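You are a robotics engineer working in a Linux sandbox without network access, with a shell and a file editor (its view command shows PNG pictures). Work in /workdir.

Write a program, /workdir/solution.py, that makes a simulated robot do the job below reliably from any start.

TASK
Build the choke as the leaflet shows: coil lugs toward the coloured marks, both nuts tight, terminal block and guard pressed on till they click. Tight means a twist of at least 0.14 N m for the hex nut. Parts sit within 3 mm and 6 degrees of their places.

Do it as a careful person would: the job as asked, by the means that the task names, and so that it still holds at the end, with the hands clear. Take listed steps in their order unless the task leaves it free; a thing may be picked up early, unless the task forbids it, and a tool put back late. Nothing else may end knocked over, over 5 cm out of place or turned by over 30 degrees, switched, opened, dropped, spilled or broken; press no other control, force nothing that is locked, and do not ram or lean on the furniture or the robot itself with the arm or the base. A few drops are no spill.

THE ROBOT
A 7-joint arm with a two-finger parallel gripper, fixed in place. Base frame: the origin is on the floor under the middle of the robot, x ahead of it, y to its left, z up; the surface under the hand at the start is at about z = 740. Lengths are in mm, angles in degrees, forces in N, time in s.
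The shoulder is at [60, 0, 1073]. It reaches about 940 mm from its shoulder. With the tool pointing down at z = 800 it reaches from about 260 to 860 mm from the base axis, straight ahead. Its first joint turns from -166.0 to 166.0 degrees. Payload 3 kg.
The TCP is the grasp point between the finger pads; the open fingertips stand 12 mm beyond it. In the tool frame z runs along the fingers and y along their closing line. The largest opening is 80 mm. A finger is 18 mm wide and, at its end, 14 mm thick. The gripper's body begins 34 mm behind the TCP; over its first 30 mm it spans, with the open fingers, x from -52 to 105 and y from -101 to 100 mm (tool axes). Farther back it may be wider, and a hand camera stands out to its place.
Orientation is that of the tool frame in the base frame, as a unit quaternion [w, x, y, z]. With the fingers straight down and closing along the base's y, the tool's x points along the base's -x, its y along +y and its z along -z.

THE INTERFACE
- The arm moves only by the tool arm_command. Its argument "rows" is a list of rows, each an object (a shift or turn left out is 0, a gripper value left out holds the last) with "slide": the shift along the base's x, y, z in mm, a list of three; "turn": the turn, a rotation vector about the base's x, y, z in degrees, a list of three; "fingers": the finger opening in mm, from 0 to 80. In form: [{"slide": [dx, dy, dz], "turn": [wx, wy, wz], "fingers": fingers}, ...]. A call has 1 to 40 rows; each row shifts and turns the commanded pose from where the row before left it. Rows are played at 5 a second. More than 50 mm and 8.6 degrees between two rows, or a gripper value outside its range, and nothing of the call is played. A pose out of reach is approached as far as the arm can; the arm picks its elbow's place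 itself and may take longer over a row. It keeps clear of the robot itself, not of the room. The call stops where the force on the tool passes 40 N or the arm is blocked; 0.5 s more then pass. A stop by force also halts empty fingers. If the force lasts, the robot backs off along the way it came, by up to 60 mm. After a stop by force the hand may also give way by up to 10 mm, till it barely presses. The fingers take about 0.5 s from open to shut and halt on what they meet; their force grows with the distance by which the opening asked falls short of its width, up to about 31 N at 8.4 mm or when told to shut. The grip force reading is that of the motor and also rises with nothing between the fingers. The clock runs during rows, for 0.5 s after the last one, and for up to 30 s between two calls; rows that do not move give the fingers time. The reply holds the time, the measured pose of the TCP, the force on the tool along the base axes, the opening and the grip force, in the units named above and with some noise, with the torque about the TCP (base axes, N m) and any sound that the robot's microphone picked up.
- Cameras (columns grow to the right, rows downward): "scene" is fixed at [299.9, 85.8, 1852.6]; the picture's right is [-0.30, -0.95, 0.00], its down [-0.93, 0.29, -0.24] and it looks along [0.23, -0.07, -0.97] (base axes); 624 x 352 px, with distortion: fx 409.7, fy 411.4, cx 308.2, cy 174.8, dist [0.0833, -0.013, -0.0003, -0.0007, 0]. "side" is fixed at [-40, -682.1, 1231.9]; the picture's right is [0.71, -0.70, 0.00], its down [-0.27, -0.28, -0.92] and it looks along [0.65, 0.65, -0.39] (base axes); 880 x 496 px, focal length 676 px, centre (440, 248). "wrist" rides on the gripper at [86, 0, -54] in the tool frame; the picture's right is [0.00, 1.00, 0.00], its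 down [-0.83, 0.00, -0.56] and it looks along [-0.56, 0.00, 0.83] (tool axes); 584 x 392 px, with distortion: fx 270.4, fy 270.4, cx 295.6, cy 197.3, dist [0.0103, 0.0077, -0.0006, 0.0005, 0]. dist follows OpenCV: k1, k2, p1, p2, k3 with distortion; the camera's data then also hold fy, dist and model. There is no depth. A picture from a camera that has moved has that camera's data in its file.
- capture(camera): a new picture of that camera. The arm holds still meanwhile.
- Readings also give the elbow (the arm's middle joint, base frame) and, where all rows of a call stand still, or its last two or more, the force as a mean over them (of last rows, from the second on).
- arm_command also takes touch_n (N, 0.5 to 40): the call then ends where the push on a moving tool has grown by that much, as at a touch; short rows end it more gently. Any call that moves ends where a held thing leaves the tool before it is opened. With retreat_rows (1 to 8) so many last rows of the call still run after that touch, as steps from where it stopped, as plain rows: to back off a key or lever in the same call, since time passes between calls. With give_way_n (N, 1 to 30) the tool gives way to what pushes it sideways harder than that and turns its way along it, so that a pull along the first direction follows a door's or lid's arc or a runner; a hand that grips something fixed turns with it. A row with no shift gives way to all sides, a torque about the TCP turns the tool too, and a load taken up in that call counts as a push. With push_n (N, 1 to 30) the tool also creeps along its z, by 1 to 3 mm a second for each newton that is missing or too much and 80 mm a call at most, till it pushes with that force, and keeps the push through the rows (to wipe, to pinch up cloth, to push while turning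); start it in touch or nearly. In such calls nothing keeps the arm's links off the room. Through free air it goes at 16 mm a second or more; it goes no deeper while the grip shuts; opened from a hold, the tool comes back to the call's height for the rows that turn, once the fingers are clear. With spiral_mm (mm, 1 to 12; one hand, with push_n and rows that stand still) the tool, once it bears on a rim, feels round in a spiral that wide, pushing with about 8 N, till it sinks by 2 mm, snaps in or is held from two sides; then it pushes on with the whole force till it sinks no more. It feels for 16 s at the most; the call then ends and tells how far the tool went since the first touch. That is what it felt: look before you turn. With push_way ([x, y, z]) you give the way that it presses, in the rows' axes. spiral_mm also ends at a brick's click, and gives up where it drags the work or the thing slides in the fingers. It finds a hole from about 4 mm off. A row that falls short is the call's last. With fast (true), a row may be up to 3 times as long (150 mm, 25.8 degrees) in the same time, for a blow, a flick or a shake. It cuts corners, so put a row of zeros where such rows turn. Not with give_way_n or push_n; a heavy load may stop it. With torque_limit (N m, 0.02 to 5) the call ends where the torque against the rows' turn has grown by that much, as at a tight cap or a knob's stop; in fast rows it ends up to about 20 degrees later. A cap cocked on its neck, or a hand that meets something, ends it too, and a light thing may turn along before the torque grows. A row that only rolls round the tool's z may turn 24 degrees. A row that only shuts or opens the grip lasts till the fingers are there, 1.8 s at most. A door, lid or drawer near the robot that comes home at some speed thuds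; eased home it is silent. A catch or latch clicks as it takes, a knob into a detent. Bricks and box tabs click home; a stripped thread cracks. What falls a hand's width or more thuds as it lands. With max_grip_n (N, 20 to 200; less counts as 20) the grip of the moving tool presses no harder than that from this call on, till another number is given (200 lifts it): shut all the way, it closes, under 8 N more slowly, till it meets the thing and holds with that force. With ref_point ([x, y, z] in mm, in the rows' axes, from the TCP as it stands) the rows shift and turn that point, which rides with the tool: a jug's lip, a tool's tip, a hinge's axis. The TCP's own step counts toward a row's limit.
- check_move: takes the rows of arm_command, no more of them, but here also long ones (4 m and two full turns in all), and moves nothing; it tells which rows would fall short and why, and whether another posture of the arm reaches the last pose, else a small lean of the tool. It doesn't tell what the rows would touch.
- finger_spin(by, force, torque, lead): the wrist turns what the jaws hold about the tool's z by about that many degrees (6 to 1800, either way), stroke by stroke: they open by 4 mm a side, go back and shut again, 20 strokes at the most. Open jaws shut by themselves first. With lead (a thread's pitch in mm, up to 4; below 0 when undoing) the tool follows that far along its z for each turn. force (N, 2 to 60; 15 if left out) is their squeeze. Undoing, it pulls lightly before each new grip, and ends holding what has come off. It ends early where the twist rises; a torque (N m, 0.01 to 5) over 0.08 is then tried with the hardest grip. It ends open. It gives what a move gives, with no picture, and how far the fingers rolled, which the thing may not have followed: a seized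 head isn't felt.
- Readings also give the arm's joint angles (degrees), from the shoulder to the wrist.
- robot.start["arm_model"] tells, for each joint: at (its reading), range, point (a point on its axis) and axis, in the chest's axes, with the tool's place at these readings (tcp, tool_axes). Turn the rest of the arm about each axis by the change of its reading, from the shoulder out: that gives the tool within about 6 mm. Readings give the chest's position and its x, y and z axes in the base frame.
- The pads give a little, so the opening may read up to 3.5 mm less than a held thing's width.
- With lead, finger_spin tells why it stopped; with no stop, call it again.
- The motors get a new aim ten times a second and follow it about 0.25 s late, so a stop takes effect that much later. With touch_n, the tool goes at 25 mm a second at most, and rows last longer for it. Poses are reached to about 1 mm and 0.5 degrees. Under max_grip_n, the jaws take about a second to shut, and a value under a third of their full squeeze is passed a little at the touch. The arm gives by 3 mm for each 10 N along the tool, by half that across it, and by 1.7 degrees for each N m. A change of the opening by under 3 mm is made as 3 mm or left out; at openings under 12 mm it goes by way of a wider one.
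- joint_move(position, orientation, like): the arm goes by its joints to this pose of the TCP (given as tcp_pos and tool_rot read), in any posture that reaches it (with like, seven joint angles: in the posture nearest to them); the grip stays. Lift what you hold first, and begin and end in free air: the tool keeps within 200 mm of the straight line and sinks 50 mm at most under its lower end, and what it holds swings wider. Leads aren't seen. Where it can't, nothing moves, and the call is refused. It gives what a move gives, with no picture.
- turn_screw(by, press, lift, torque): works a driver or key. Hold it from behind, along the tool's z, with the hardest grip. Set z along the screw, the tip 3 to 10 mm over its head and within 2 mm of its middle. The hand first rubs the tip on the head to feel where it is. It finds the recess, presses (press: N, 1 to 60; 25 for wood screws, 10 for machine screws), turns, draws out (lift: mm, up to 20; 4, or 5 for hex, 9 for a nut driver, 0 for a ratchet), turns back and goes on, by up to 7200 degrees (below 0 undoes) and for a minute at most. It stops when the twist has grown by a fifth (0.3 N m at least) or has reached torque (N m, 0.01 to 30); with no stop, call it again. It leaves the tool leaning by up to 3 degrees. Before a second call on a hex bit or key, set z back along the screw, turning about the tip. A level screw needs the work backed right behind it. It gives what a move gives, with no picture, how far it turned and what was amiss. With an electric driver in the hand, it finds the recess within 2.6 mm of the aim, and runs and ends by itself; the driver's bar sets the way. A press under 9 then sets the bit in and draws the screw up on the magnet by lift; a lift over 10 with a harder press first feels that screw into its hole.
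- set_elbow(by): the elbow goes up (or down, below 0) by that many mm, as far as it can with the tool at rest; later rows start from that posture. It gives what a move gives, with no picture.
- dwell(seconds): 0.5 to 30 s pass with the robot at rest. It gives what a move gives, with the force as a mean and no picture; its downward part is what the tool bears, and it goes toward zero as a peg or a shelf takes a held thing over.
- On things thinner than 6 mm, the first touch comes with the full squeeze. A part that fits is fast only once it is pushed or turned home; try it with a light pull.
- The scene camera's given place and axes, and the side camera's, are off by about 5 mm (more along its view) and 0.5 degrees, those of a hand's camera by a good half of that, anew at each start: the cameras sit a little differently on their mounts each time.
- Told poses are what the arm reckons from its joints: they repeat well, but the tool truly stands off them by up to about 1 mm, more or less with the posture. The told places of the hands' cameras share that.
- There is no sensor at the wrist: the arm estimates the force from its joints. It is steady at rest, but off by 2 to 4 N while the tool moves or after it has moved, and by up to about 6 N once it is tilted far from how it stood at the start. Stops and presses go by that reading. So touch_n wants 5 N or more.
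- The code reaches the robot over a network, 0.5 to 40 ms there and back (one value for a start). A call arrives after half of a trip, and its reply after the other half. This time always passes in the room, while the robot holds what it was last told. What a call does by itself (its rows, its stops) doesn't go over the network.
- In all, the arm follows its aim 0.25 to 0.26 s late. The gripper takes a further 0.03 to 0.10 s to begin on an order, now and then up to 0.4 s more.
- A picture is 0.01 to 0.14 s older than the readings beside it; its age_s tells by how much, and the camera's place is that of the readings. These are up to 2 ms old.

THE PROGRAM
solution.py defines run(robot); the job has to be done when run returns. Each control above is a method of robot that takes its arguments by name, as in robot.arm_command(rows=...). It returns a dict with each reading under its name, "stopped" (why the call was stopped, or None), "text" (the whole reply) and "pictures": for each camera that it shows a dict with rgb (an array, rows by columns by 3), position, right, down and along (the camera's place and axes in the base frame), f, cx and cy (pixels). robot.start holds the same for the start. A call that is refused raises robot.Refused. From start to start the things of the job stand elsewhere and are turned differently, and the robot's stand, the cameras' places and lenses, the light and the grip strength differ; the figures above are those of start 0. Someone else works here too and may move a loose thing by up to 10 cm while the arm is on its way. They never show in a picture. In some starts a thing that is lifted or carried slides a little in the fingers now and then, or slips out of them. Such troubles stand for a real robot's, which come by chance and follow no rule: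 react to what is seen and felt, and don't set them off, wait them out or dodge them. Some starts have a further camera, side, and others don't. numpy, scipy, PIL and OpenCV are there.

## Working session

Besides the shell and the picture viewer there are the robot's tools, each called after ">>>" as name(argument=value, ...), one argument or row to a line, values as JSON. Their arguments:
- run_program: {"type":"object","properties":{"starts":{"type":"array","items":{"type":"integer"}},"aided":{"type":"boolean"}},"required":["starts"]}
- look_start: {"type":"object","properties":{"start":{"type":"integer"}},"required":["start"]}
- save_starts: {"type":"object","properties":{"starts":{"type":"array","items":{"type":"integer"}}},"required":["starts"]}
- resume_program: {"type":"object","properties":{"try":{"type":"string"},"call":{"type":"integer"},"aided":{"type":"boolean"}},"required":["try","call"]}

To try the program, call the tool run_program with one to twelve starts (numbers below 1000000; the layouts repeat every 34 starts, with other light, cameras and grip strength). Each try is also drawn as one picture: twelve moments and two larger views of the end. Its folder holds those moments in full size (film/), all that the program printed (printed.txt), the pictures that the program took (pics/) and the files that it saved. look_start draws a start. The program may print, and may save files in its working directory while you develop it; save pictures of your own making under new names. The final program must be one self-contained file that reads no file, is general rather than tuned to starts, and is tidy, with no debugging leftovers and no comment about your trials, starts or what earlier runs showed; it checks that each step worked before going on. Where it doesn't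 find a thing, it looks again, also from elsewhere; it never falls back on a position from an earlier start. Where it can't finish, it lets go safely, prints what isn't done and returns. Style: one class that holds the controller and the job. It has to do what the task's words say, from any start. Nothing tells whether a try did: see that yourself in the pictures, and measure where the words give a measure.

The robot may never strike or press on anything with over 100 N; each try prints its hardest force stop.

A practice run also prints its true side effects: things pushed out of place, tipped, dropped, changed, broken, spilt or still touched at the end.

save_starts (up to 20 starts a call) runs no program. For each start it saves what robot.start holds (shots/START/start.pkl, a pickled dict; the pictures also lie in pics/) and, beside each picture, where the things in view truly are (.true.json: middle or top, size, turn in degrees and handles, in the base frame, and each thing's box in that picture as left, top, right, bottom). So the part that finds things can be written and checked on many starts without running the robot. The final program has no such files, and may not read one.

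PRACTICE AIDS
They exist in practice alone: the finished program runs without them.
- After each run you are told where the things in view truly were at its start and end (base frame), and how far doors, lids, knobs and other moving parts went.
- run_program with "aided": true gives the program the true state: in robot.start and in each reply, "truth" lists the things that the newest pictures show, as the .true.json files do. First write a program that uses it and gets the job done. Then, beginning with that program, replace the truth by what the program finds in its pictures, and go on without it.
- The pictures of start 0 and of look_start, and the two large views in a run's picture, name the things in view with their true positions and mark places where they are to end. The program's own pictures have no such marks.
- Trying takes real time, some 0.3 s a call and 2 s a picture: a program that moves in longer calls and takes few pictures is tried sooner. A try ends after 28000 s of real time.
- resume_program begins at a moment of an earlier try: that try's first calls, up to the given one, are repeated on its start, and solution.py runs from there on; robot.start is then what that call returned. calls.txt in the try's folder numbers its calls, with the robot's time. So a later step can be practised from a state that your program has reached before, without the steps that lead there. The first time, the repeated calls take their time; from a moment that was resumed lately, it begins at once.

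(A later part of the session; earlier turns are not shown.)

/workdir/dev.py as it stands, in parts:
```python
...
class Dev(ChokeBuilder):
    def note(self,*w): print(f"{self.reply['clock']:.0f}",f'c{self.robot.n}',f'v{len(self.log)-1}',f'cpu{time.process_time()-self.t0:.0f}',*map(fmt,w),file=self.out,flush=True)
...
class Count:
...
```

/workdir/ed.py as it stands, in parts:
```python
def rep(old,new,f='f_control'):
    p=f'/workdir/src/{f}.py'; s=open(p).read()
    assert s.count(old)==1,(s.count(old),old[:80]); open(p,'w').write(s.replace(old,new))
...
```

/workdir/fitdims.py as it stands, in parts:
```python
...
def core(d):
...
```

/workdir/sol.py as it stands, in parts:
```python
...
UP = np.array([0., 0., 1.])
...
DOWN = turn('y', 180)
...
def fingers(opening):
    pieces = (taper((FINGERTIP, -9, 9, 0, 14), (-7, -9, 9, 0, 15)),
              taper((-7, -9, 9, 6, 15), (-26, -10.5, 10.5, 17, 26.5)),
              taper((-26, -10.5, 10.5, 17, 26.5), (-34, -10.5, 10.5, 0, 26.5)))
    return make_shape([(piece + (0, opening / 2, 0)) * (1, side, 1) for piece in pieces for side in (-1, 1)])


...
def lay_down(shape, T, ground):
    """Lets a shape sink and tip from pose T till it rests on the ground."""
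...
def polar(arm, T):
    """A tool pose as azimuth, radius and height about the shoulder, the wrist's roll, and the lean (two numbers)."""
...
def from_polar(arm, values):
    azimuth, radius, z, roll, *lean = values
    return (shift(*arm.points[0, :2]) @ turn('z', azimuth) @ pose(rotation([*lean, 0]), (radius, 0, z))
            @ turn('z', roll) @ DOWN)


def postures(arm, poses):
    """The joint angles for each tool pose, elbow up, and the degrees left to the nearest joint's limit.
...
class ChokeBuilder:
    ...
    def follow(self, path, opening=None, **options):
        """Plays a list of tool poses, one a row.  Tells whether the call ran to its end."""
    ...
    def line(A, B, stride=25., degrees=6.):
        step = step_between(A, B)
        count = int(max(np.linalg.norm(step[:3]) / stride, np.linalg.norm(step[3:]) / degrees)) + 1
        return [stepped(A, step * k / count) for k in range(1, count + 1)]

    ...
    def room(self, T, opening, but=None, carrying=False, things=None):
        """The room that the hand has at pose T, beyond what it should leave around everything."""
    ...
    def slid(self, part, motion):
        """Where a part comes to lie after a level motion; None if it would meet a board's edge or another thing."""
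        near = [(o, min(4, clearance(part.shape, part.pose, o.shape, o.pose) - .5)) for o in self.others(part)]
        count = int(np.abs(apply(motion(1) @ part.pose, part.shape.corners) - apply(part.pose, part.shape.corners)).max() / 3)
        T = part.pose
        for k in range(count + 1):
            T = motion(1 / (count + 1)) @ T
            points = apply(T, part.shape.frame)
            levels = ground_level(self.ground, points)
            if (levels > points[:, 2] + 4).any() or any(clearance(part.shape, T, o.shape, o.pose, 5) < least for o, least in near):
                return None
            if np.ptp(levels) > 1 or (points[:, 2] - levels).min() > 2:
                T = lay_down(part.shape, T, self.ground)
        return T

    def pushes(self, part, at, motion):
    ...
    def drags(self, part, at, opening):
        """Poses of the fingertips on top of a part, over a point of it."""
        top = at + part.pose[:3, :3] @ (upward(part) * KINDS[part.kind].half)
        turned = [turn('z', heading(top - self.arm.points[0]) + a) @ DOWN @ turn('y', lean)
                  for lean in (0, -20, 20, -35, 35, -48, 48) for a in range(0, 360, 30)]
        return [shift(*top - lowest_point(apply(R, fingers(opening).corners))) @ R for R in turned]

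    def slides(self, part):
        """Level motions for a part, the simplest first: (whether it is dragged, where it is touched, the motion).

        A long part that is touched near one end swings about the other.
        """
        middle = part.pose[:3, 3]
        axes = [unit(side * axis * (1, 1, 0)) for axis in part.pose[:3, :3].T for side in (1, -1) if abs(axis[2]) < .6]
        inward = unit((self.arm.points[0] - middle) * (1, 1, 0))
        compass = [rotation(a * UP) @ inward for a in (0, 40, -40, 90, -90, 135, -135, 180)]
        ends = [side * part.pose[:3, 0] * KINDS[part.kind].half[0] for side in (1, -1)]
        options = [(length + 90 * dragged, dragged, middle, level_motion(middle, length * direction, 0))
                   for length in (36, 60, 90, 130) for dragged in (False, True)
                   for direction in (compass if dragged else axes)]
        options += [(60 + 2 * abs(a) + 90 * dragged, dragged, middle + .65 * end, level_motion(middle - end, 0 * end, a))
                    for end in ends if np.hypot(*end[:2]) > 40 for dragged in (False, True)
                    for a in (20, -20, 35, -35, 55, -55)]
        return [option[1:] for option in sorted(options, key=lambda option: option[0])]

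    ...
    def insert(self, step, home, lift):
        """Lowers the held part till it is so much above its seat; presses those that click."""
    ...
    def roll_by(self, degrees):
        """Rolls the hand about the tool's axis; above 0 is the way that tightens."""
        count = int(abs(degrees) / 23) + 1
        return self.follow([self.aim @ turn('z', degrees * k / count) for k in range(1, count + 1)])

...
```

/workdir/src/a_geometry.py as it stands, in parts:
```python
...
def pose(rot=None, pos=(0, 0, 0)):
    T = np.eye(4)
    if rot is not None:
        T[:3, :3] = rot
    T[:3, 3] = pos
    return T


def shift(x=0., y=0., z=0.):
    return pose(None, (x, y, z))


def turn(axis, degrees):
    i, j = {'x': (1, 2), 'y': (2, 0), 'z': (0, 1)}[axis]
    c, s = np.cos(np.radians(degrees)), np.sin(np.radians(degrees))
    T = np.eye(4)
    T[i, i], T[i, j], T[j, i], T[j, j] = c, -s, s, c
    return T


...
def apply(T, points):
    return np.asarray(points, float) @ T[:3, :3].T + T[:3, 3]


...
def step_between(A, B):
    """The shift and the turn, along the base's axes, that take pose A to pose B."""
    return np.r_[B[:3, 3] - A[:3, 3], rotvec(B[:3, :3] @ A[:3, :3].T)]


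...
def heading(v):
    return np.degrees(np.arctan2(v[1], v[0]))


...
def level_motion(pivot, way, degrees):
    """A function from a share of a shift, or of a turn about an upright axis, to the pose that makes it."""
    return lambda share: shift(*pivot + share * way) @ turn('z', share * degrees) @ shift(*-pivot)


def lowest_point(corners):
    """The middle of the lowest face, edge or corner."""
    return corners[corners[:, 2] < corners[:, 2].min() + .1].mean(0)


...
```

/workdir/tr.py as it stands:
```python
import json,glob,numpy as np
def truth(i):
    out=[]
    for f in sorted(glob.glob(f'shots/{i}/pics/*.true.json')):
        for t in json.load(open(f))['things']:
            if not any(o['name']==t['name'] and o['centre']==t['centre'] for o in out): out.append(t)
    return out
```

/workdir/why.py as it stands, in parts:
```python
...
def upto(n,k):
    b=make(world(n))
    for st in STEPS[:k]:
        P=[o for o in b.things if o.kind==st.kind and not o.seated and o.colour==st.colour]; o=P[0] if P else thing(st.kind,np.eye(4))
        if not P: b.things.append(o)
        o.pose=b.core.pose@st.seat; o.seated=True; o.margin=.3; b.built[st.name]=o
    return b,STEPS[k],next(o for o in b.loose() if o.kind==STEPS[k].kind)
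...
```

```bash
cd /workdir && sed -n 780,1070p src/f_control.py; cat dev.py devsol.py mk.py ed.py n.sh
```

```text
    def rearrange(self, part, step):
        """Sets a part down on free ground, or at least slides it to where it can be taken.  Tells whether it did."""
        for _ in range(2):
            g = self.plan_move(part, step)
            self.note('move', part.kind, g and (g.width, g.lean, g.opening, g.up, polar(self.arm, g.release)))
            if g and self.take(part, g):
                self.set_down(g.release @ inv(g.G) @ self.grasp, g.up)
                return True
        plan = self.plan_slide(part, step)
        self.note('push', part.kind, plan and (plan.dragged, step_between(part.pose, plan.lying), polar(self.arm, plan.start)))
        if plan:
            self.slide(part, plan)
        return plan is not None

    # ------------------------------------------------------------ putting on

    def line_up(self, step, hover):
        """Looks past the held part from either side at what it goes onto, and gives the part's place."""
        views = []
        for side in (-1, 1):
            for back, aside in ((45, 65) if step.kind == 'bar' else (-30, 50), (0, 50), (-30, 25), (0, 0)):
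                T = shift(*hover[:2, :2] @ (back, side * aside), 0) @ hover
                if self.reaches([T])[0] > 2 and self.room(T, self.opening, carrying=True) > 9:
                    break
            self.follow(self.line(self.aim, T, 20) + [T]) if views else self.travel(T)
            views.append(self.snap())
            self.look_in_hand(views[-1])
        under = next((s for s in STEPS if s.kind == step.on), None)
        guide = self.built[under.name] if under else self.core
        spread = (10, 10, .7, .15, .15, 3) if under else (10, 10, .3, .01, .01, .01)
        found = fit(guide.shape, guide.pose, views, spread=spread, others=self.others(guide))
        self.note('guide', untwist(inv(guide.pose) @ found.pose), found.share)
        if found.share < .25:
            self.find_core_again()
            raise RuntimeError(f'the {step.on} was not where it had been')
        return found.pose @ (shift(z=step.seat[2, 3] - under.seat[2, 3]) if under else step.seat)

    def find_core_again(self):
        """Measures the core's place anew, from higher up; what is built on it goes with it."""
        views = [self.look_at(self.core.pose[:3, 3], 330, roll, 15, but=self.core) for roll in (-50, 50)]
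        known, self.things = self.things, []
        leads = self.leads('core', np.eye(4), views, self.plans(views, self.core.pose[:3, 3], 640), 2)
        self.things = known
        if leads:
            moved = max(leads, key=lambda o: o.rank).pose @ inv(self.core.pose)
            for o in [self.core, *self.built.values()]:
                o.pose = moved @ o.pose

    def put_on(self, step):
        """Brings the held part to its place on the core and lets it go there."""
        part = self.held
        to_rim = step.rim - step.seat[2, 3] + KINDS[step.kind].half[2]
        over = max(STUD_TOP - step.rim + 18, 22)
        _, S, _ = self.way_for_held(step)
        seat = self.line_up(step, shift(z=to_rim + over) @ self.core.pose @ step.seat @ S @ self.grasp)
        seat = seat @ min(KINDS[step.kind].alike, key=lambda A: np.abs(seat @ A - part.pose)[:3, :3].sum())
        self.move(shift(z=to_rim + over) @ seat @ self.grasp)
        self.move(shift(z=to_rim + 6) @ seat @ self.grasp, 12)
        self.look_in_hand(self.snap())
        lift = THREAD_START if step.kind == 'nut' else self.way_for_held(step)[2]
        home = seat @ self.grasp
        self.settle(shift(z=to_rim + 2) @ home)
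        self.insert(step, home, lift)
        self.let_go()
        part.pose, part.seated, part.margin = seat, True, .3
        self.built[step.name] = part

    def way_for_held(self, step):
        way = self.way_on(step, self.grasp, self.width + 8)
        if way is None:
            self.set_down()
            raise RuntimeError(f'the {step.kind} was not held so that it could go on')
        return way

    def insert(self, step, home, lift):
        """Lowers the held part till it is so much above its seat; presses those that click."""
        home_too = lift == 0 or step.kind == 'nut'
        self.rise(home[2, 3] + lift - 2 * home_too - self.tool[2, 3], 3, touch_n=TOUCH)
        self.clicked = self.heard_click()
        self.note('insert', step.name, step_between(home, self.tool), 'lift', lift, self.reply['ft_force'])
        if self.tool[2, 3] - home[2, 3] - lift > 3 and home_too:
            self.follow([self.aim] * 3, push_n=TOUCH, spiral_mm=2.5)
            self.aim = self.tool
            self.clicked |= self.heard_click()
            self.note('spiral', step_between(home, self.tool), self.reply['text'].split('chest axes')[1][50:])
        if self.tool[2, 3] - home[2, 3] - lift > 3:
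            raise RuntimeError(f'the {step.kind} caught on its way down')
        for force in (28, 36) if step.on != 'core' else ():
            if not self.clicked:
                self.rise(-16, 2, touch_n=force)
                self.clicked = self.heard_click()
                self.note('press', force, step_between(home, self.tool), self.reply['ft_force'], self.reply.get('heard'))
                self.move(shift(z=.5) @ home, 4)

    def heard_click(self):
        return any(sound in str(self.reply.get('heard')) for sound in ('snap', 'click'))

    def check_seated(self, step):
        """Draws the hand back and looks whether the part is on its seat.  Presses it down if it stands high."""
        part = self.built[step.name]
        for attempt in range(3):
            self.follow([self.aim] + self.line(self.aim, shift(z=max(70, self.bench + STUD_TOP + 40 - self.aim[2, 3]))
                                               @ self.aim, 20), self.opening)
            self.set_fingers(80)
            views = [self.snap()]
            if attempt:
                views.append(self.look_at(part.pose[:3, 3], 200, but=self.core))
            heights = np.arange(0, step.rim - step.seat[2, 3] + 2 * KINDS[step.kind].half[2], 4)
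            fits = [fit(part.shape, shift(z=h) @ part.pose, views, spread=(.3, .3, 5, 3, 3, 1), others=self.others(part))
                    for h in heights]
            found = fits[0] if fits[0].share > .55 else max(fits, key=lambda f: f.share * (f.proof > 0))
            height, tilt = found.pose[2, 3] - part.pose[2, 3], angle(found.pose[:3, 2], part.pose[:3, 2])
            self.note('seated', untwist(inv(part.pose) @ found.pose), found.share, fits[0].share)
            if found.share > .3 and height < 2.5 and tilt < 5 and (step.on == 'core' or self.clicked or attempt == 2):
                return
            if found.share > .3 and (attempt or step.on != 'core'):
                self.press_down(step, found.pose)
        self.forget(part)
        raise RuntimeError(f'the {step.name} is not on its seat')

    def press_down(self, step, T):
        """Presses with the fingertips on top of a part that is at pose T, on its way to its seat."""
        opening = {'collar': 28, 'coil': 28}.get(step.kind, 0)
        top = apply(T, (0, 0, self.built[step.name].shape.high[2] * np.sign(T[2, 2])))
        poses = [pose((self.core.pose @ turn('z', a) @ DOWN)[:3, :3], top + FINGERTIP * UP) for a in (0, 180)]
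        rest = self.others(self.built[step.name])
        for touch, spare in zip(poses, self.reaches(poses)):
            if spare > 3 and self.room(touch, opening, things=rest) > 0:
                self.travel(shift(z=60) @ touch, opening)
                self.move(shift(z=6) @ touch)
                depth = T[2, 3] - self.built[step.name].pose[2, 3] + (0 if step.on == 'core' else 14)
                self.move(shift(z=-depth - 2) @ touch, 2, touch_n=12 if step.on == 'core' else 34)
                self.clicked |= self.heard_click()
                return

    # ------------------------------------------------------------ the nuts

    def see_nut(self, step, anew=False):
        """Measures the nut on its stud, between the open fingers.  Gives its height over its seat."""
        nut, view = self.built[step.name], self.snap()
        seat = pose(self.core.pose[:3, :3], (*nut.pose[:2, 3], self.core.pose[2, 3] + step.seat[2, 3]))
        spread = (.7, .7, 10, 1, 1, 30)
        found = fit(nut.shape, seat @ shift(z=nut.pose[2, 3] - seat[2, 3])
                    @ turn('z', heading(nut.pose[:3, 0]) - heading(seat[:3, 0])), [view], spread=spread)
        if anew or found.share < .55:
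            found = max((fit(nut.shape, seat @ shift(z=h) @ turn('z', a), [view], spread=spread)
                         for h in range(0, 19, 2) for a in (0, 20, 40)), key=lambda f: f.share)
        self.note('nut', untwist(inv(self.core.pose @ step.seat) @ found.pose), found.share)
        if found.share < .35:
            raise RuntimeError('the nut is not seen on its stud')
        nut.pose = found.pose
        return found.pose[2, 3] - seat[2, 3]

    def at_nut(self, nut, roll):
        """The tool's pose round a nut on its stud, for a roll of the wrist."""
        place = nut.pose[:3, 3] + 8 * UP
        return shift(*place) @ turn('z', heading(place - self.arm.points[0]) + roll) @ DOWN

    def roll_by(self, degrees):
        """Rolls the hand about the tool's axis; above 0 is the way that tightens."""
        count = int(abs(degrees) / 23) + 1
        return self.follow([self.aim @ turn('z', degrees * k / count) for k in range(1, count + 1)])

    def go_to_nut(self, step):
        """Brings the open fingers round a nut on its stud.  Gives its height over its seat."""
        nut = self.built[step.name]
        if gap(self.tool, nut.pose) > 22:
            T = self.at_nut(nut, np.clip(polar(self.arm, self.aim)[3], -40, 130))
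            self.travel(shift(z=35) @ T, 26)
            self.move(shift(z=max(0, self.core.pose[2, 3] + STUD_TOP + 3 - T[2, 3])) @ T, 6, touch_n=TOUCH)
        self.set_fingers(26)
        return self.see_nut(step, anew=True)

    def grip_nut(self, nut):
        """Winds the wrist back and grips a nut by its flats.  Gives the degrees that the wrist can then turn."""
        low, high = self.arm.range[6] + (14, -14)
        joint = self.reply['joint angles'][6]
        back = joint - low
        back -= (heading(self.aim[:3, 0]) + back - heading(nut.pose[:3, 0])) % 60
        self.roll_by(-back)
        self.move(self.at_nut(nut, polar(self.arm, self.aim)[3]), 3)
        if not self.grip(13.5):
            raise RuntimeError('the fingers missed the nut on its stud')
        return high - joint + back

    def release_nut(self, step, turned):
        nut = self.built[step.name]
        self.set_fingers(26)
        nut.pose = shift(z=-turned / 360 * THREAD_PITCH) @ nut.pose @ turn('z', -turned)
        return self.see_nut(step)

    def run_down(self, step):
        """Turns a nut down its thread till it is just short of the bar."""
        height = self.go_to_nut(step)
        for _ in range(18):
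            if height < 1.5:
                return
            degrees = min(self.grip_nut(self.built[step.name]), (height - 1) / THREAD_PITCH * 360)
            self.roll_by(degrees)
            height = self.release_nut(step, degrees)
        raise RuntimeError('the nut does not go down its thread')

    def tighten(self, step, stride):
        """Turns a nut till it holds against the jaws and prises them apart.  Gives the greatest twist, in N m."""
        self.go_to_nut(step)
        for _ in range(5):
            most, turned, twist_felt = self.grip_nut(self.built[step.name]), 0, 0.
            least = self.opening
            while turned + stride < most and self.opening < max(least + .9, 13.1):
                self.roll_by(stride)
                turned += stride
                least = min(least, self.opening)
                twist_felt = max(twist_felt, self.reply['wrist_torque'][2])
                self.note('  t', turned, self.opening, self.reply['wrist_torque'][2], self.reply.get('heard'))
            held_back = self.opening >= max(least + .9, 13.1)
            if self.release_nut(step, turned - 12 * held_back) < 2 and held_back:
                return twist_felt
        raise RuntimeError('the nut does not come tight')

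    def fasten(self, step):
        """Runs a nut down.  With both down it tightens them in turn, as one alone would lever the bar up."""
        self.run_down(step)
        nuts = [s for s in STEPS if s.kind == 'nut' and s.name in self.built]
        if len(nuts) == 2:
            for s, stride in zip(nuts[::-1] * 2, (20, 20, 5, 5)):
                if not any(self.tighten(s, stride) > TIGHT or stride > 5 for _ in range(3)):
                    raise RuntimeError(f'the {s.name} is not tight')
                self.rise(40)
        else:
            self.rise(40)

    # ------------------------------------------------------------ the job

    def back_off(self):
        """Draws the hand, and what it holds, clear of whatever it was at."""
        self.aim = self.aim if gap(self.aim, self.tool) < 3 else self.tool
        if not self.held and self.aim[2, 3] < self.bench + STUD_TOP + 30:
            self.set_fingers(self.opening + 8)
            self.move(self.aim @ shift(z=-30), 8)
        self.rise(max(0, self.bench + STUD_TOP + 60 - self.aim[2, 3]), 12)

    def attempt(self, name, action, times=8):
        """Tries an action till it works, backing off after each setback.  Tells whether it worked."""
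        for count in range(times):
            try:
                if count:
                    self.back_off()
                if self.held and count % 3 == 0:
                    self.set_down()
                action()
                return True
            except (RuntimeError, self.robot.Refused) as trouble:
                print(f'{name}: {trouble}')
                self.note('SETBACK', trouble)
        return False

    def do(self, step):
        self.note('STEP', step.name)
        if self.held and (self.held.kind, self.held.colour) != (step.kind, step.colour):
            self.set_down()
        if step.name not in self.built:
            if not self.held:
                self.fetch(step)
            self.put_on(step)
        if step.kind == 'nut':
            self.fasten(step)
        else:
            self.check_seated(step)

    def withdraw(self):
        """Leaves nothing in the fingers, and the hand well clear of the work."""
        self.back_off()
        self.rise(max(0, self.bench + 260 - self.aim[2, 3]))

    def run(self):
        done = 0
        if self.attempt('survey', self.survey, 3):
            while done < len(STEPS) and self.attempt(STEPS[done].name, lambda: self.do(STEPS[done])):
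                done += 1
        self.attempt('withdrawing', self.withdraw, 4)
        if done < len(STEPS):
            print('Not done: ' + ', '.join(s.name for s in STEPS[done:]))
        else:
            print('The choke is built.')


def run(robot):
    ChokeBuilder(robot).run()
import sys,time,pickle,traceback,copy; sys.path.insert(0,'/workdir')
import sol
from sol import *
np.set_printoptions(suppress=True,precision=2,linewidth=250)
def fmt(w):
    if isinstance(w,(float,np.floating)): return f'{w:.2f}'
    if isinstance(w,(tuple,list)): return '('+' '.join(map(fmt,w))+')'
    return str(w).replace('\n',' ')
class Dev(ChokeBuilder):
    def note(self,*w): print(f"{self.reply['clock']:.0f}",f'c{self.robot.n}',f'v{len(self.log)-1}',f'cpu{time.process_time()-self.t0:.0f}',*map(fmt,w),file=self.out,flush=True)
    def note_stop(self,ended):
        if not ended: self.note('stop',self.reply['stopped'],self.tool[:3,3],self.reply['ft_force'],self.reply['joint angles'])
        if self.reply.get('heard'): self.note('heard',self.reply['heard'])
    def snap(self):
        v=super().snap(); w=copy.copy(v); w.blockers=[]; w.rgb=cv2.imencode('.png',v.rgb)[1]
        self.log.append((w,[(o.kind,o.pose.copy(),o is self.held) for o in self.ground[1:]+self.things])); return v
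    def do(self,step):
        self.states[(step.name,self.robot.n)]=self.state(); super().do(step)
    def state(self):
        def bare(o): return dict(kind=o.kind,pose=o.pose.copy(),colour=o.colour,seated=o.seated,margin=o.margin,name=next((n for n,b in self.built.items() if b is o),None),held=o is self.held)
        return dict(ground=[bare(o) for o in self.ground[1:]],things=[bare(o) for o in self.things],aim=self.aim,mount=self.mount,grey=self.grey,grasp=self.grasp,width=self.width)
    def restore(self,s):
        def full(d):
            o=thing(d['kind'],d['pose'],margin=d['margin']); o.colour=d['colour']; o.seated=d['seated']
            if d['name']: self.built[d['name']]=o
            if d['held']: self.held=o
            if d['kind']=='core': self.core=o
            return o
        self.ground=self.ground[:1]+[full(d) for d in s['ground']]; self.things=[full(d) for d in s['things']]
        self.built={st.name:self.built[st.name] for st in STEPS if st.name in self.built}
        self.aim,self.mount,self.grey,self.grasp,self.width=(s[k] for k in('aim','mount','grey','grasp','width'))
class Count:
    def __init__(s,r): s.r=r; s.n=0; s.start=r.start; s.Refused=r.Refused
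    def __getattr__(s,k):
        f=getattr(s.r,k)
        def g(**kw): s.n+=1; return f(**kw)
        return g
def run(robot,resume=None,last=None):
    b=Dev(Count(robot)); b.out=open('notes.txt','w'); b.log=[]; b.states={}; b.t0=time.process_time()
    if resume:
        d,call=resume; key,s=next((k,s) for k,s in pickle.load(open(f'/workdir/runs/{d}/states.pkl','rb')).items() if k[1]==call)
        b.restore(s); b.robot.n=call; b.survey=lambda:None
        first=[st.name for st in STEPS].index(key[0]); do=b.do
        b.do=lambda st: do(st) if [q.name for q in STEPS].index(st.name)>=first else None
    if last is not None:
        do2=b.do; b.do=lambda st: do2(st) if [q.name for q in STEPS].index(st.name)<=last else None
    try: b.run()
    except Exception: traceback.print_exc(file=b.out); print('CRASH')
    b.note('END'); b.out.close(); pickle.dump(b.log,open('log.pkl','wb')); pickle.dump(b.states,open('states.pkl','wb'))
import sys; sys.path.insert(0,'/workdir')
from dev import run
import glob,re
s=''.join(open(f).read() for f in sorted(glob.glob('/workdir/src/*.py')))
open('/workdir/sol.py','w').write(s)
open('/workdir/final.py','w').write(''.join(l for l in s.splitlines(True) if not re.match(r'\s*self\.note',l)))
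compile(open('/workdir/final.py').read(),'final','exec')
def rep(old,new,f='f_control'):
    p=f'/workdir/src/{f}.py'; s=open(p).read()
    assert s.count(old)==1,(s.count(old),old[:80]); open(p,'w').write(s.replace(old,new))
def method(name,new,f='f_control'):
    """Replaces a whole method (or function) by new text."""
    import re
    p=f'/workdir/src/{f}.py'; s=open(p).read(); ind='    ' if f=='f_control' else ''
    m=re.search(rf'^{ind}def {name}\(.*?(?=^{ind}(?:def |@|# -----)|^def |^[A-Z]|\Z)',s,re.S|re.M); assert m,name
    tail='\n' if ind else '\n\n'
    open(p,'w').write(s[:m.start()]+(new.strip('\n')+'\n'+tail if new.strip() else '')+s[m.end():])
#!/bin/bash
d=$(ls -d /workdir/runs/*|tail -${2:-1}|head -1); grep -E "${1:-.}" $d/notes.txt | cut -c1-${W:-220}
```

```bash
cd /workdir && cat dry.py why.py keep.py && python - <<'E'
from ed import *
rep("""                T = lay_down(part.shape, T, self.ground)
        return T
""","""                T = lay_down(part.shape, T, self.ground)
        return lay_down(part.shape, lay_down(part.shape, T, self.ground), self.ground)
""")
rep("""        turned = [turn('z', heading(top - self.arm.points[0]) + a) @ DOWN @ turn('y', lean)
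                  for lean in (0, -20, 20, -35, 35, -48, 48) for a in range(0, 360, 30)]""",
"""        turned = [turn('z', heading(top - self.arm.points[0]) + a) @ DOWN @ turn('y', lean)
                  for lean in (0, -20, 20, -35, 35, -48, 48, -56, 56) for a in range(0, 360, 30)]""")
E
python mk.py; export OMP_NUM_THREADS=1 OPENBLAS_NUM_THREADS=1; (timeout 500 python dry.py 13 &  timeout 500 python dry.py 28; wait) 2>&1 | cut -c1-400
```

```text
"""Dry run of the planner on recorded worlds, without vision or physics."""
import sys,pickle,glob,time,io,contextlib
import sol,dev
from sol import *
class Fake:
    class Refused(Exception): pass
    def __init__(s,start): s.start=start; s.n=0; s.rows=0
class Dry(dev.Dev):
    verbose=False
    def note(self,*w):
        if w[0] in('direct','move','SETBACK','STEP','push') or self.verbose:
            self.lines.append(' '.join(map(dev.fmt,w)))
    def follow(self,path,opening=None,**o):
        if path: self.aim=self.tool=path[-1]; self.robot.rows+=len(path)+2.5
        if opening is not None: self.opening=opening or self.want
        self.reply=dict(self.reply,grasp_force=31.,heard='snap',stopped=None)
        return True
    def snap(self):
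        if self.held: self.held.pose=self.tool@inv(self.grasp)
        return None
    def take(self,part,g): self.want=g.width-.5; return super().take(part,g)
    def measure(self,kind,T,views,but=None):
        o=thing(kind,T); o.share=o.proof=.8; return o
    def inspect(self,part):
        self.look_at(part.pose[:3,3],160+part.shape.radius/2,but=part); part.views=[None]; return part
    def forget_moved(self,views): return []
    def look_in_hand(self,view): pass
    def settle(self,goal): self.follow([goal])
    def insert(self,step,home,lift): self.follow([shift(z=lift)@home]); self.clicked=True
    def fasten(self,step): self.see_nut=lambda *a,**k:0; self.rise(40); self.go_to_nut(step); self.rise(40)
    def search_bench(self): raise RuntimeError('search')
    def search_lost(self): pass
sol.fit=lambda shape,T,*a,**k: SimpleNamespace(pose=T,share=.8,proof=100.)
START=pickle.load(open('shots/0/start.pkl','rb'))
def make(state):
    b=Dry(Fake(START)); b.lines=[]; b.states={}; b.log=[]; b.want=0; b.restore(state); b.tool=b.aim; return b
def world(n):
    fs=sorted(glob.glob(f'v/state{n}.pkl'))
    if fs: return pickle.load(open(fs[0],'rb'))
    W=[dict(kind=k,pose=T,colour=c,margin=2. if k=='core' else m,seated=False,name=None,held=False) for k,T,c,m in pickle.load(open(f'v/world{n}.pkl','rb'))]
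    return dict(ground=[d for d in W if 'board' in d['kind']],things=[d for d in W if 'board' not in d['kind']],aim=shift(400,0,1050)@DOWN,mount=np.eye(4),grey=0,grasp=None,width=None)
def state_at(d,call): return next(s for k,s in pickle.load(open(f'runs/{d}/states.pkl','rb')).items() if k[1]==call)
def dry(n,state=None):
    b=make(state or world(n)); t=time.process_time(); bad=[]
    for st in STEPS:
        if st.name in b.built: continue
        with contextlib.redirect_stdout(io.StringIO()): ok=b.attempt(st.name,lambda:b.do(st),2)
        if not ok:
            bad.append(st.name+': '+b.lines[-1][8:]); P=[o for o in b.things if o.kind==st.kind and not o.seated and o.colour==st.colour]
            o=b.held or (P[0] if P else thing(st.kind,np.eye(4)))
            if not P and not b.held: b.things.append(o)
            else: bad[-1]+=f' r={np.hypot(o.pose[0,3]-60,o.pose[1,3]):.0f} in core {(inv(b.core.pose)@o.pose)[:3,3].round()} up {upward(o)}'
            b.held=None; o.pose=b.core.pose@st.seat; o.seated=True; o.margin=.3; b.built[st.name]=o
    mv=[l.split()[1]+'('+l.split()[2][1:]+','+l.split()[3]+')' if l[0]=='m' else ('DRAG ' if 'True' in l else 'PUSH ')+l.split()[1] for l in b.lines if l.startswith(('move','push')) and 'None' not in l]
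    return b,f"{n}: cpu {time.process_time()-t:.0f} motion {b.robot.rows/5:.0f}s setbacks {sum(l.startswith('SETB') for l in b.lines)} {' '.join(mv)}"+''.join('\n    FAIL '+x for x in bad)
if __name__=='__main__':
    from multiprocessing import Pool
    ns=[int(a) for a in sys.argv[1].split(',')] if sys.argv[1]!='all' else sorted({int(''.join(filter(str.isdigit,f))) for f in glob.glob('v/world*.pkl')+glob.glob('v/state*.pkl')})
    def one(n):
        import signal
        def late(*a): raise TimeoutError
        signal.signal(signal.SIGALRM,late); signal.alarm(70)
        try: b,s=dry(n)
        except TimeoutError: return f"{n}: TIMEOUT"
        finally: signal.alarm(0)
        return s+('\n'+'\n'.join(b.lines) if len(sys.argv)>2 else '')
    for s in Pool(2).imap(one,ns): print(s,flush=True)
from dry import *
def upto(n,k):
    b=make(world(n))
    for st in STEPS[:k]:
        P=[o for o in b.things if o.kind==st.kind and not o.seated and o.colour==st.colour]; o=P[0] if P else thing(st.kind,np.eye(4))
        if not P: b.things.append(o)
        o.pose=b.core.pose@st.seat; o.seated=True; o.margin=.3; b.built[st.name]=o
    return b,STEPS[k],next(o for o in b.loose() if o.kind==STEPS[k].kind)
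if __name__=='__main__':
  for a in sys.argv[1:]:
    b,st,part=upto(*map(int,a.split(':'))); print(a,part.kind,'tilt',angle(part.pose[:3,2],UP).round(),'z',part.pose[2,3].round(),'rel heading',wrap(heading(part.pose[:3,0])-polar(b.arm,part.pose)[0]).round())
    print('  grasps',[(g.width,g.lean,b.fit_fingers(part,g)) for g in b.grasps(part,ALL_LEANS)][:12])
    rows=[]
    for dragged,at,m in b.slides(part):
        S=b.drags(part,at,14) if dragged else b.pushes(part,at,m)
        ly=b.slid(part,lambda s:m(.8*s))
        if ly is None: continue
        sp=b.reaches(S,part) if S else []; rm=max([b.room(T,14*dragged,but=part) for T,s in zip(S,sp) if s>3],default=-99)
        G=b.supposing(part,ly,lambda:b.grasps(part,ALL_LEANS)); gr=max([b.room(ly@g.G,g.width+5,but=part) for g in G],default=-99)
        d=untwist(inv(part.pose)@ly)
        rows.append(f"{'D' if dragged else 'P'} {d[0]:.0f},{d[1]:.0f},{d[5]:.0f} r{polar(b.arm,ly)[1]:.0f} t{angle(ly[:3,2],UP):.0f} hand {rm:.0f} grasp {len(G)}/{gr:.0f}"+(' OK' if b.supposing(part,ly,lambda:b.plan_move(part,st)) else ''))
    print('  ',' | '.join(rows))
import glob,pickle,os
for f in sorted(glob.glob('runs/*/states.pkl')):
    S=pickle.load(open(f,'rb')); n=int(f.split('start')[1].split('/')[0])%34
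    for k,s in list(S.items())[:1]:
        if k[0].startswith('lower collar at the yellow') and len(s['things'])==18 and len(s['ground'])==2 and not os.path.exists(f'v/state{n}.pkl'): pickle.dump(s,open(f'v/state{n}.pkl','wb'))
28: cpu 9 motion 481s setbacks 2 PUSH bar bar(24,39) nut(15,32) guard(33,-18)
    FAIL upper collar at the red mark: search
13: cpu 11 motion 434s setbacks 2 coil(48,55)
    FAIL clamp bar: the bar lies so that the hand cannot take it r=876 in core [388. 118.   4.] up [0. 0. 1.]
```

```bash
cd /workdir && export OMP_NUM_THREADS=1 OPENBLAS_NUM_THREADS=1; timeout 500 python why.py 13:10 2>&1 | cut -c1-2500; python - <<'E'
import tr,numpy as np,json
for i in (13,14):
    t=tr.truth(i)
    for o in (t if isinstance(t,list) else t.values()):
        s=json.dumps(o)
        if 'bar' in s or 'core' in s or 'stud' in s: print(i,s[:400])
E
```

```text
13:10 bar tilt 0.0 z 744.0 rel heading -97.0
  grasps []
   P 29,-0,0 r873 t0 hand -99 grasp 0/-99 | P -29,0,0 r880 t0 hand 1 grasp 0/-99 | P 0,29,0 r905 t0 hand 1 grasp 0/-99 | P 48,0,0 r871 t0 hand -99 grasp 0/-99 | P 0,48,0 r924 t0 hand 1 grasp 0/-99 | P 72,-0,0 r870 t0 hand -99 grasp 0/-99 | P -0,72,0 r948 t0 hand 1 grasp 0/-99 | P -5,33,16 r909 t0 hand 1 grasp 0/-99 | P 5,-33,16 r843 t0 hand -99 grasp 0/-99 | P 5,33,-16 r908 t0 hand -99 grasp 0/-99 | D 21,-20,0 r854 t0 hand 7 grasp 0/-99 | D -16,-24,0 r854 t0 hand 7 grasp 0/-99 | D 29,4,0 r877 t0 hand 7 grasp 0/-99 | D -29,-4,0 r877 t0 hand 7 grasp 0/-99 | D 18,23,0 r897 t0 hand 7 grasp 0/-99 | D -23,18,0 r897 t0 hand 7 grasp 0/-99 | D -4,29,0 r905 t0 hand 7 grasp 0/-99 | P 104,-0,0 r869 t0 hand -99 grasp 0/-99 | P 0,104,0 r979 t0 hand 1 grasp 0/-99 | P -14,55,28 r933 t0 hand 1 grasp 0/-99 | P 14,-55,28 r820 t0 hand -99 grasp 4/0 OK | P 14,55,-28 r930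 t0 hand -99 grasp 0/-99 | D 48,6,0 r878 t0 hand 7 grasp 0/-99 | D 29,38,0 r911 t0 hand 7 grasp 0/-99 | D -38,29,0 r911 t0 hand 7 grasp 0/-99 | D -6,48,0 r924 t0 hand 7 grasp 0/-99 | P -33,82,44 r962 t0 hand 1 grasp 0/-99 | P 33,82,-44 r954 t0 hand -99 grasp 0/-99 | D 71,9,0 r879 t0 hand 7 grasp 0/-99 | D 44,57,0 r928 t0 hand 7 grasp 0/-99 | D -9,71,0 r948 t0 hand 7 grasp 0/-99 | D -5,33,16 r909 t0 hand 7 grasp 0/-99 | D 5,-33,16 r843 t0 hand -16 grasp 0/-99 | D 5,33,-16 r908 t0 hand -16 grasp 0/-99 | D 103,13,0 r882 t0 hand 7 grasp 0/-99 | D 64,82,0 r953 t0 hand 7 grasp 0/-99 | D -13,103,0 r980 t0 hand 7 grasp 0/-99 | D -14,55,28 r933 t0 hand 7 grasp 0/-99 | D 14,-55,28 r820 t0 hand -16 grasp 4/0 OK | D 14,55,-28 r930 t0 hand -16 grasp 0/-99 | D -33,82,44 r962 t0 hand 7 grasp 0/-99 | D 33,82,-44 r954 t0 hand -16 grasp 0/-99
13 {"name": "choke core", "centre": [450.0, 481.0, 808.0], "size": [250.0, 90.0, 137.0], "yaw": -30.0, "tilt": 0, "foot_top_z": [740.0, 877.0], "box": [283, 148, 362, 180]}
13 {"name": "clamp bar", "centre": [845.0, 389.0, 747.0], "size": [236.0, 24.0, 15.0], "yaw": -71.0, "tilt": 0, "foot_top_z": [740.0, 755.0], "box": [408, 100, 473, 149]}
14 {"name": "choke core", "centre": [421.0, -118.0, 808.0], "size": [250.0, 90.0, 137.0], "yaw": 168.0, "tilt": 0, "foot_top_z": [740.0, 877.0], "box": [265, 144, 327, 250]}
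14 {"name": "clamp bar", "centre": [685.0, -377.0, 753.0], "size": [236.0, 24.0, 15.0], "yaw": 164.0, "tilt": 3, "foot_top_z": [740.0, 766.0], "box": [384, 63, 419, 147]}
```

```bash
cd /workdir && export OMP_NUM_THREADS=1 OPENBLAS_NUM_THREADS=1; cat > t4.py <<'E'
from why import *
b,st,part=upto(13,10)
print(b.arm.range.tolist()); print(b.arm.points.round())
for frac in (0,.3,.65,-.3,-.65):
  at=part.pose[:3,3]+frac*part.pose[:3,0]*118
  top=at+4*UP
  print(frac,'r',np.hypot(*(at-b.arm.points[0])[:2]).round())
  for lean in (20,28,35,42,48,56,62):
    out=[]
    for a,l in ((0,lean),(0,-lean),(180,lean),(180,-lean)):
      R=turn('z',heading(top-b.arm.points[0])+a)@DOWN@turn('y',l)
      T=shift(*top-lowest_point(apply(R,fingers(14).corners)))@R
      j,s=postures(b.arm,[T])
      if s[0]>-9: out.append(f"a{a} l{l} q4 {j[0,3]:.0f} q6 {j[0,5]:.0f} q7 {j[0,6]:.0f} sp {s[0]:.0f} room {b.room(T,14,but=part):.0f}")
    if out: print('   ',out)
E
python t4.py
```

```text
[[-164.0, 164.0], [-99.0, 99.0], [-164.0, 164.0], [6.0, 174.0], [-164.0, 164.0], [-33.0, 179.0], [-209.0, 119.0]]
[[  60.    0. 1073.]
 [  60.    0. 1073.]
 [-146.  -12. 1312.]
 [ -83.  -13. 1366.]
 [ 303.   -8. 1298.]
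 [ 303.   -8. 1298.]
 [ 391.   -6. 1191.]]
0 r 876.0
    ['a0 l-35 q4 43 q6 20 q7 0 sp 15 room -4', 'a180 l35 q4 43 q6 20 q7 -180 sp 15 room 7']
    ['a0 l-42 q4 50 q6 8 q7 0 sp 6 room -9', 'a180 l42 q4 50 q6 7 q7 -180 sp 5 room 7']
0.3 r 872.0
    ['a0 l-28 q4 27 q6 36 q7 0 sp -1 room 7', 'a180 l28 q4 27 q6 36 q7 -180 sp -1 room 7']
    ['a0 l-35 q4 47 q6 18 q7 0 sp 16 room -4', 'a180 l35 q4 47 q6 18 q7 -180 sp 16 room 7']
    ['a0 l-42 q4 53 q6 6 q7 0 sp 4 room -9', 'a180 l42 q4 53 q6 6 q7 -180 sp 4 room 6']
0.65 r 870.0
    ['a0 l-28 q4 36 q6 32 q7 0 sp 8 room 7', 'a180 l28 q4 36 q6 32 q7 -180 sp 8 room 7']
    ['a0 l-35 q4 49 q6 17 q7 0 sp 15 room -4', 'a180 l35 q4 49 q6 17 q7 -180 sp 15 room 7']
    ['a0 l-42 q4 55 q6 5 q7 0 sp 3 room -9', 'a180 l42 q4 55 q6 5 q7 -180 sp 3 room 6']
-0.3 r 881.0
    ['a0 l-35 q4 36 q6 23 q7 0 sp 8 room -3', 'a180 l35 q4 36 q6 23 q7 -180 sp 8 room -4']
    ['a0 l-42 q4 46 q6 10 q7 0 sp 8 room -13', 'a180 l42 q4 46 q6 10 q7 -180 sp 8 room -4']
    ['a0 l-48 q4 48 q6 1 q7 0 sp -1 room -17', 'a180 l48 q4 48 q6 0 q7 -180 sp -2 room -4']
-0.65 r 889.0
    ['a0 l-42 q4 36 q6 14 q7 0 sp 8 room -22', 'a180 l42 q4 36 q6 14 q7 -180 sp 8 room -22']
    ['a0 l-48 q4 41 q6 4 q7 0 sp 2 room -17', 'a180 l48 q4 41 q6 4 q7 -180 sp 2 room -22']
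```

```bash
cd /workdir && export OMP_NUM_THREADS=1 OPENBLAS_NUM_THREADS=1; cat plot.py | head -30; python plot.py 13:bar 14:core; ls v | head -80 | tr '\n' ' '
```

```text
from dry import *
from show import sheet
def plot(b,kinds,label,hand=None,size=300,span=620):
    o=next(o for o in b.things if o.kind in kinds and not o.seated); c=o.pose[:2,3]; s=size/span
    im=np.full((size,size,3),255,np.uint8)
    px=lambda P:(((P[:,:2]-c)@np.array([[0,-1],[-1,0]]))*s+size/2).round().astype(np.int32)
    for t in b.ground[1:]+b.things:
        col=(0,0,255) if t.kind in kinds and not t.seated else (190,190,190) if 'board' in t.kind else (0,140,0) if t.kind=='leaflet' else (60,60,60)
        for so in t.shape.solids: cv2.polylines(im,[cv2.convexHull(px(apply(t.pose,so)))],True,col,1)
    for T in hand or []:
        for so in PALM.solids[:4]+fingers(0).solids[:2]: cv2.polylines(im,[cv2.convexHull(px(apply(T,so)))],True,(255,120,0),1)
    cv2.circle(im,tuple(px(np.array([[60,0]]))[0]),int(795*s),(200,160,255),1); cv2.circle(im,tuple(px(np.array([[60,0]]))[0]),int(260*s),(200,160,255),1)
    cv2.putText(im,label,(3,14),0,.45,(0,0,0),1); cv2.rectangle(im,(0,0),(size,size),0); return im
if __name__=='__main__':
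    sheet([plot(make(world(int(a.split(':')[0]))),a.split(':')[1:],a,size=260) for a in sys.argv[1:]],6)
a.png b.png c.png f_bar.png f_block.png f_coil.png f_collar.png f_core.png f_guard.png f_nut.png f_yoke.png m0.png m1.png m2.png o.txt state0.pkl state32.pkl world0.pkl world1.pkl world10.pkl world11.pkl world12.pkl world13.pkl world14.pkl world15.pkl world16.pkl world17.pkl world18.pkl world19.pkl world2.pkl world20.pkl world21.pkl world22.pkl world23.pkl world24.pkl world25.pkl world26.pkl world27.pkl world28.pkl world29.pkl world3.pkl world30.pkl world31.pkl world32.pkl world33.pkl world4.pkl world5.pkl world6.pkl world7.pkl world8.pkl world9.pkl 
```

View /workdir/v/a.png

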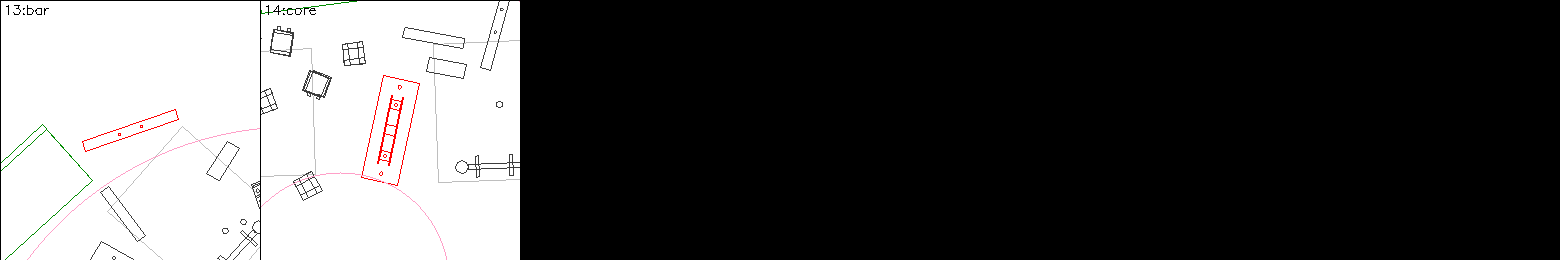

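```bash
cd /workdir && export OMP_NUM_THREADS=1 OPENBLAS_NUM_THREADS=1; python - <<'E'
from ed import *
rep("(0, -20, 20, -35, 35, -48, 48, -56, 56)","(0, -20, 20, -35, 35, -48, 48)")
rep("""        options += [(60 + 2 * abs(a) + 90 * dragged, dragged, middle + .65 * end, level_motion(middle - end, 0 * end, a))
                    for end in ends if np.hypot(*end[:2]) > 40 for dragged in (False, True)
                    for a in (20, -20, 35, -35, 55, -55)]""",
"""        options += [(cost + 2 * abs(a), dragged, middle + share * end, level_motion(middle - end, 0 * end, a))
                    for cost, dragged, share in ((60, False, .65), (150, True, .65), (250, True, 0))
                    for end in ends if np.hypot(*end[:2]) > 40 for a in (20, -20, 35, -35, 55, -55)]""")
E
python mk.py; timeout 500 python dry.py 13 v | tail -12 | cut -c1-250
cat > t4.py <<'E'
from why import *
b,st,part=upto(14,12)
seat=b.core.pose@st.seat
for z in (8,20,45,70):
  for lean in (0,5,10,15):
    T=shift(*seat[:3,3]+z*UP)@turn('z',heading(seat[:3,3]-b.arm.points[0]))@DOWN@turn('y',lean)
    j,s=postures(b.arm,[T]); print(z,lean,j.round(),s.round(),polar(b.arm,T).round())
E
python t4.py
```

```text
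move bar None
move bar None
push bar None
SETBACK the bar lies so that the hand cannot take it
STEP nut at the yellow end
direct (13 0 27 2.65)
STEP nut at the red end
direct (13 0 27 2.67)
STEP terminal block
direct (32 0 46 0.00)
STEP terminal guard
direct (33 0 47 0.00)
8 0 [[-21. -23.   0. 177.   0.  24.   0.]] [-10.] [-21. 276. 874.   0.   0.  -0.]
8 5 [[-21. -21.   0. 175.   0.  31.   0.]] [-1.] [-21. 276. 874.   0.  -0.   5.]
8 10 [[-21. -18.   0. 172.   0.  37.   0.]] [2.] [-21. 276. 874.   0.  -0.  10.]
8 15 [[-21. -16.   0. 168.   0.  42.   0.]] [6.] [-21. 276. 874.   0.   0.  15.]
20 0 [[-21. -26.   0. 177.   0.  28.   0.]] [-10.] [-21. 276. 886.   0.   0.  -0.]
20 5 [[-21. -24.   0. 175.   0.  34.   0.]] [-1.] [-21. 276. 886.   0.  -0.   5.]
20 10 [[-21. -21.   0. 171.   0.  40.   0.]] [3.] [-21. 276. 886.   0.  -0.  10.]
20 15 [[-21. -18.   0. 168.   0.  45.   0.]] [6.] [-21. 276. 886.   0.   0.  15.]
45 0 [[-21. -33.   0. 177.   0.  35.   0.]] [-10.] [-21. 276. 911.   0.   0.  -0.]
45 5 [[-21. -30.   0. 174.   0.  41.   0.]] [0.] [-21. 276. 911.   0.  -0.   5.]
45 10 [[-21. -26.   0. 170.   0.  46.   0.]] [4.] [-21. 276. 911.   0.  -0.  10.]
45 15 [[-21. -23.   0. 167.   0.  51.   0.]] [7.] [-21. 276. 911.   0.   0.  15.]
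70 0 [[-21. -38.   0. 176.   0.  42.   0.]] [-2.] [-21. 276. 936.   0.   0.  -0.]
70 5 [[-21. -35.   0. 173.   0.  47.   0.]] [1.] [-21. 276. 936.   0.  -0.   5.]
70 10 [[-21. -31.   0. 169.   0.  52.   0.]] [5.] [-21. 276. 936.   0.  -0.  10.]
70 15 [[-21. -27.   0. 166.   0.  56.   0.]] [8.] [-21. 276. 936.   0.   0.  15.]
```

```bash
cd /workdir && cat > x.py <<'E'
import sys; sys.path.insert(0,'/workdir')
from dev import *
def run(robot):
    b=Dev(Count(robot)); b.out=open('notes.txt','w'); b.log=[]; b.states={}; b.t0=time.process_time()
    def go(az,r,z,roll,stride=20):
        T=from_polar(b.arm,[az,r,z,roll,0,0])
        ok=b.follow(b.line(b.aim,T,stride)+[T,T])
        b.note((az,r,z,roll),ok,np.array(b.reply['joint angles']).round(),step_between(T,b.tool).round(1),'model',postures(b.arm,[T])[1].round(),np.array(b.reply['ft_force']).round())
    go(25,330,1050,0); go(25,276,950,0); go(25,276,910,0); go(25,276,876,0,6)
    for k in range(2):
        b.roll_by(-150); b.note(np.array(b.reply['joint angles']).round(),step_between(b.aim,b.tool).round(1))
        for _ in range(3): b.roll_by(80); b.note(np.array(b.reply['joint angles']).round(),step_between(b.aim,b.tool).round(1))
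        b.roll_by(-90)
    go(25,250,876,0,6); go(25,220,876,0,6); go(25,276,950,0); go(25,400,950,0); go(25,400,830,0); go(25,330,830,0); go(25,280,830,0); go(25,240,830,0); go(25,400,950,0)
E
cp x.py solution.py; export OMP_NUM_THREADS=1 OPENBLAS_NUM_THREADS=1; timeout 500 python why.py 13:10 2>&1 | tr '|' '\n' | grep OK
```

```text
 P 14,-55,28 r820 t0 hand -99 grasp 4/0 OK 
 D 14,-55,28 r820 t0 hand -99 grasp 4/0 OK 
 D 14,-55,28 r820 t0 hand 7 grasp 4/0 OK 
```

>>> run_program(
  starts=[14],
)

```text
start 14: the program ran to its end; ended at 38 s after 23 calls; force stops 0; side effects: none; picture: runs/018_start14/film.png
truly, at the start (base frame, mm): choke core middle [421.0, -118.0, 808.0], turned 168.0 degrees; insulating collar middle [361.0, 243.0, 752.0], turned -141.0 degrees; insulating collar middle [489.0, 183.0, 752.0], turned -70.0 degrees; choke coil middle [635.0, 140.0, 767.0], turned 80.0 degrees; insulating collar middle [291.0, 80.0, 749.0], turned 117.0 degrees; insulating collar middle [604.0, -31.0, 744.0], turned -83.0 degrees; choke coil middle [626.0, 226.0, 769.0], turned -122.0 degrees; insulating collar middle [453.0, 269.0, 752.0], turned 36.0 degrees; insulating collar middle [528.0, 425.0, 744.0], turned 128.0 degrees; choke coil middle [527.0, 59.0, 769.0], turned -111.0 degrees; iron yoke middle [639.0, -222.0, 757.0], turned -101.0 degrees; clamp bar middle [685.0, -377.0, 753.0], turned 164.0 degrees; hex nut middle [483.0, -378.0, 754.0], turned -148.0 degrees; hex nut middle [401.0, -461.0, 754.0], turned 35.0 degrees; terminal block middle [390.0, -557.0, 752.0], turned 168.0 degrees; terminal guard middle [570.0, -252.0, 755.0], turned 79.0 degrees
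truly, at the end (base frame, mm): choke core middle [421.0, -118.0, 808.0], turned 168.0 degrees; insulating collar middle [361.0, 243.0, 752.0], turned -141.0 degrees; insulating collar middle [489.0, 183.0, 752.0], turned -70.0 degrees; choke coil middle [635.0, 140.0, 767.0], turned 80.0 degrees; insulating collar middle [291.0, 80.0, 749.0], turned 117.0 degrees; insulating collar middle [604.0, -31.0, 744.0], turned -83.0 degrees; choke coil middle [626.0, 226.0, 769.0], turned -122.0 degrees; insulating collar middle [453.0, 269.0, 752.0], turned 36.0 degrees; insulating collar middle [528.0, 425.0, 744.0], turned 128.0 degrees; choke coil middle [527.0, 59.0, 769.0], turned -111.0 degrees; iron yoke middle [639.0, -222.0, 757.0], turned -101.0 degrees; clamp bar middle [685.0, -377.0, 753.0], turned 164.0 degrees; hex nut middle [483.0, -378.0, 754.0], turned -148.0 degrees; hex nut middle [401.0, -461.0, 754.0], turned 35.0 degrees; terminal block middle [390.0, -557.0, 752.0], turned 168.0 degrees; terminal guard middle [570.0, -252.0, 755.0], turned 79.0 degrees
```

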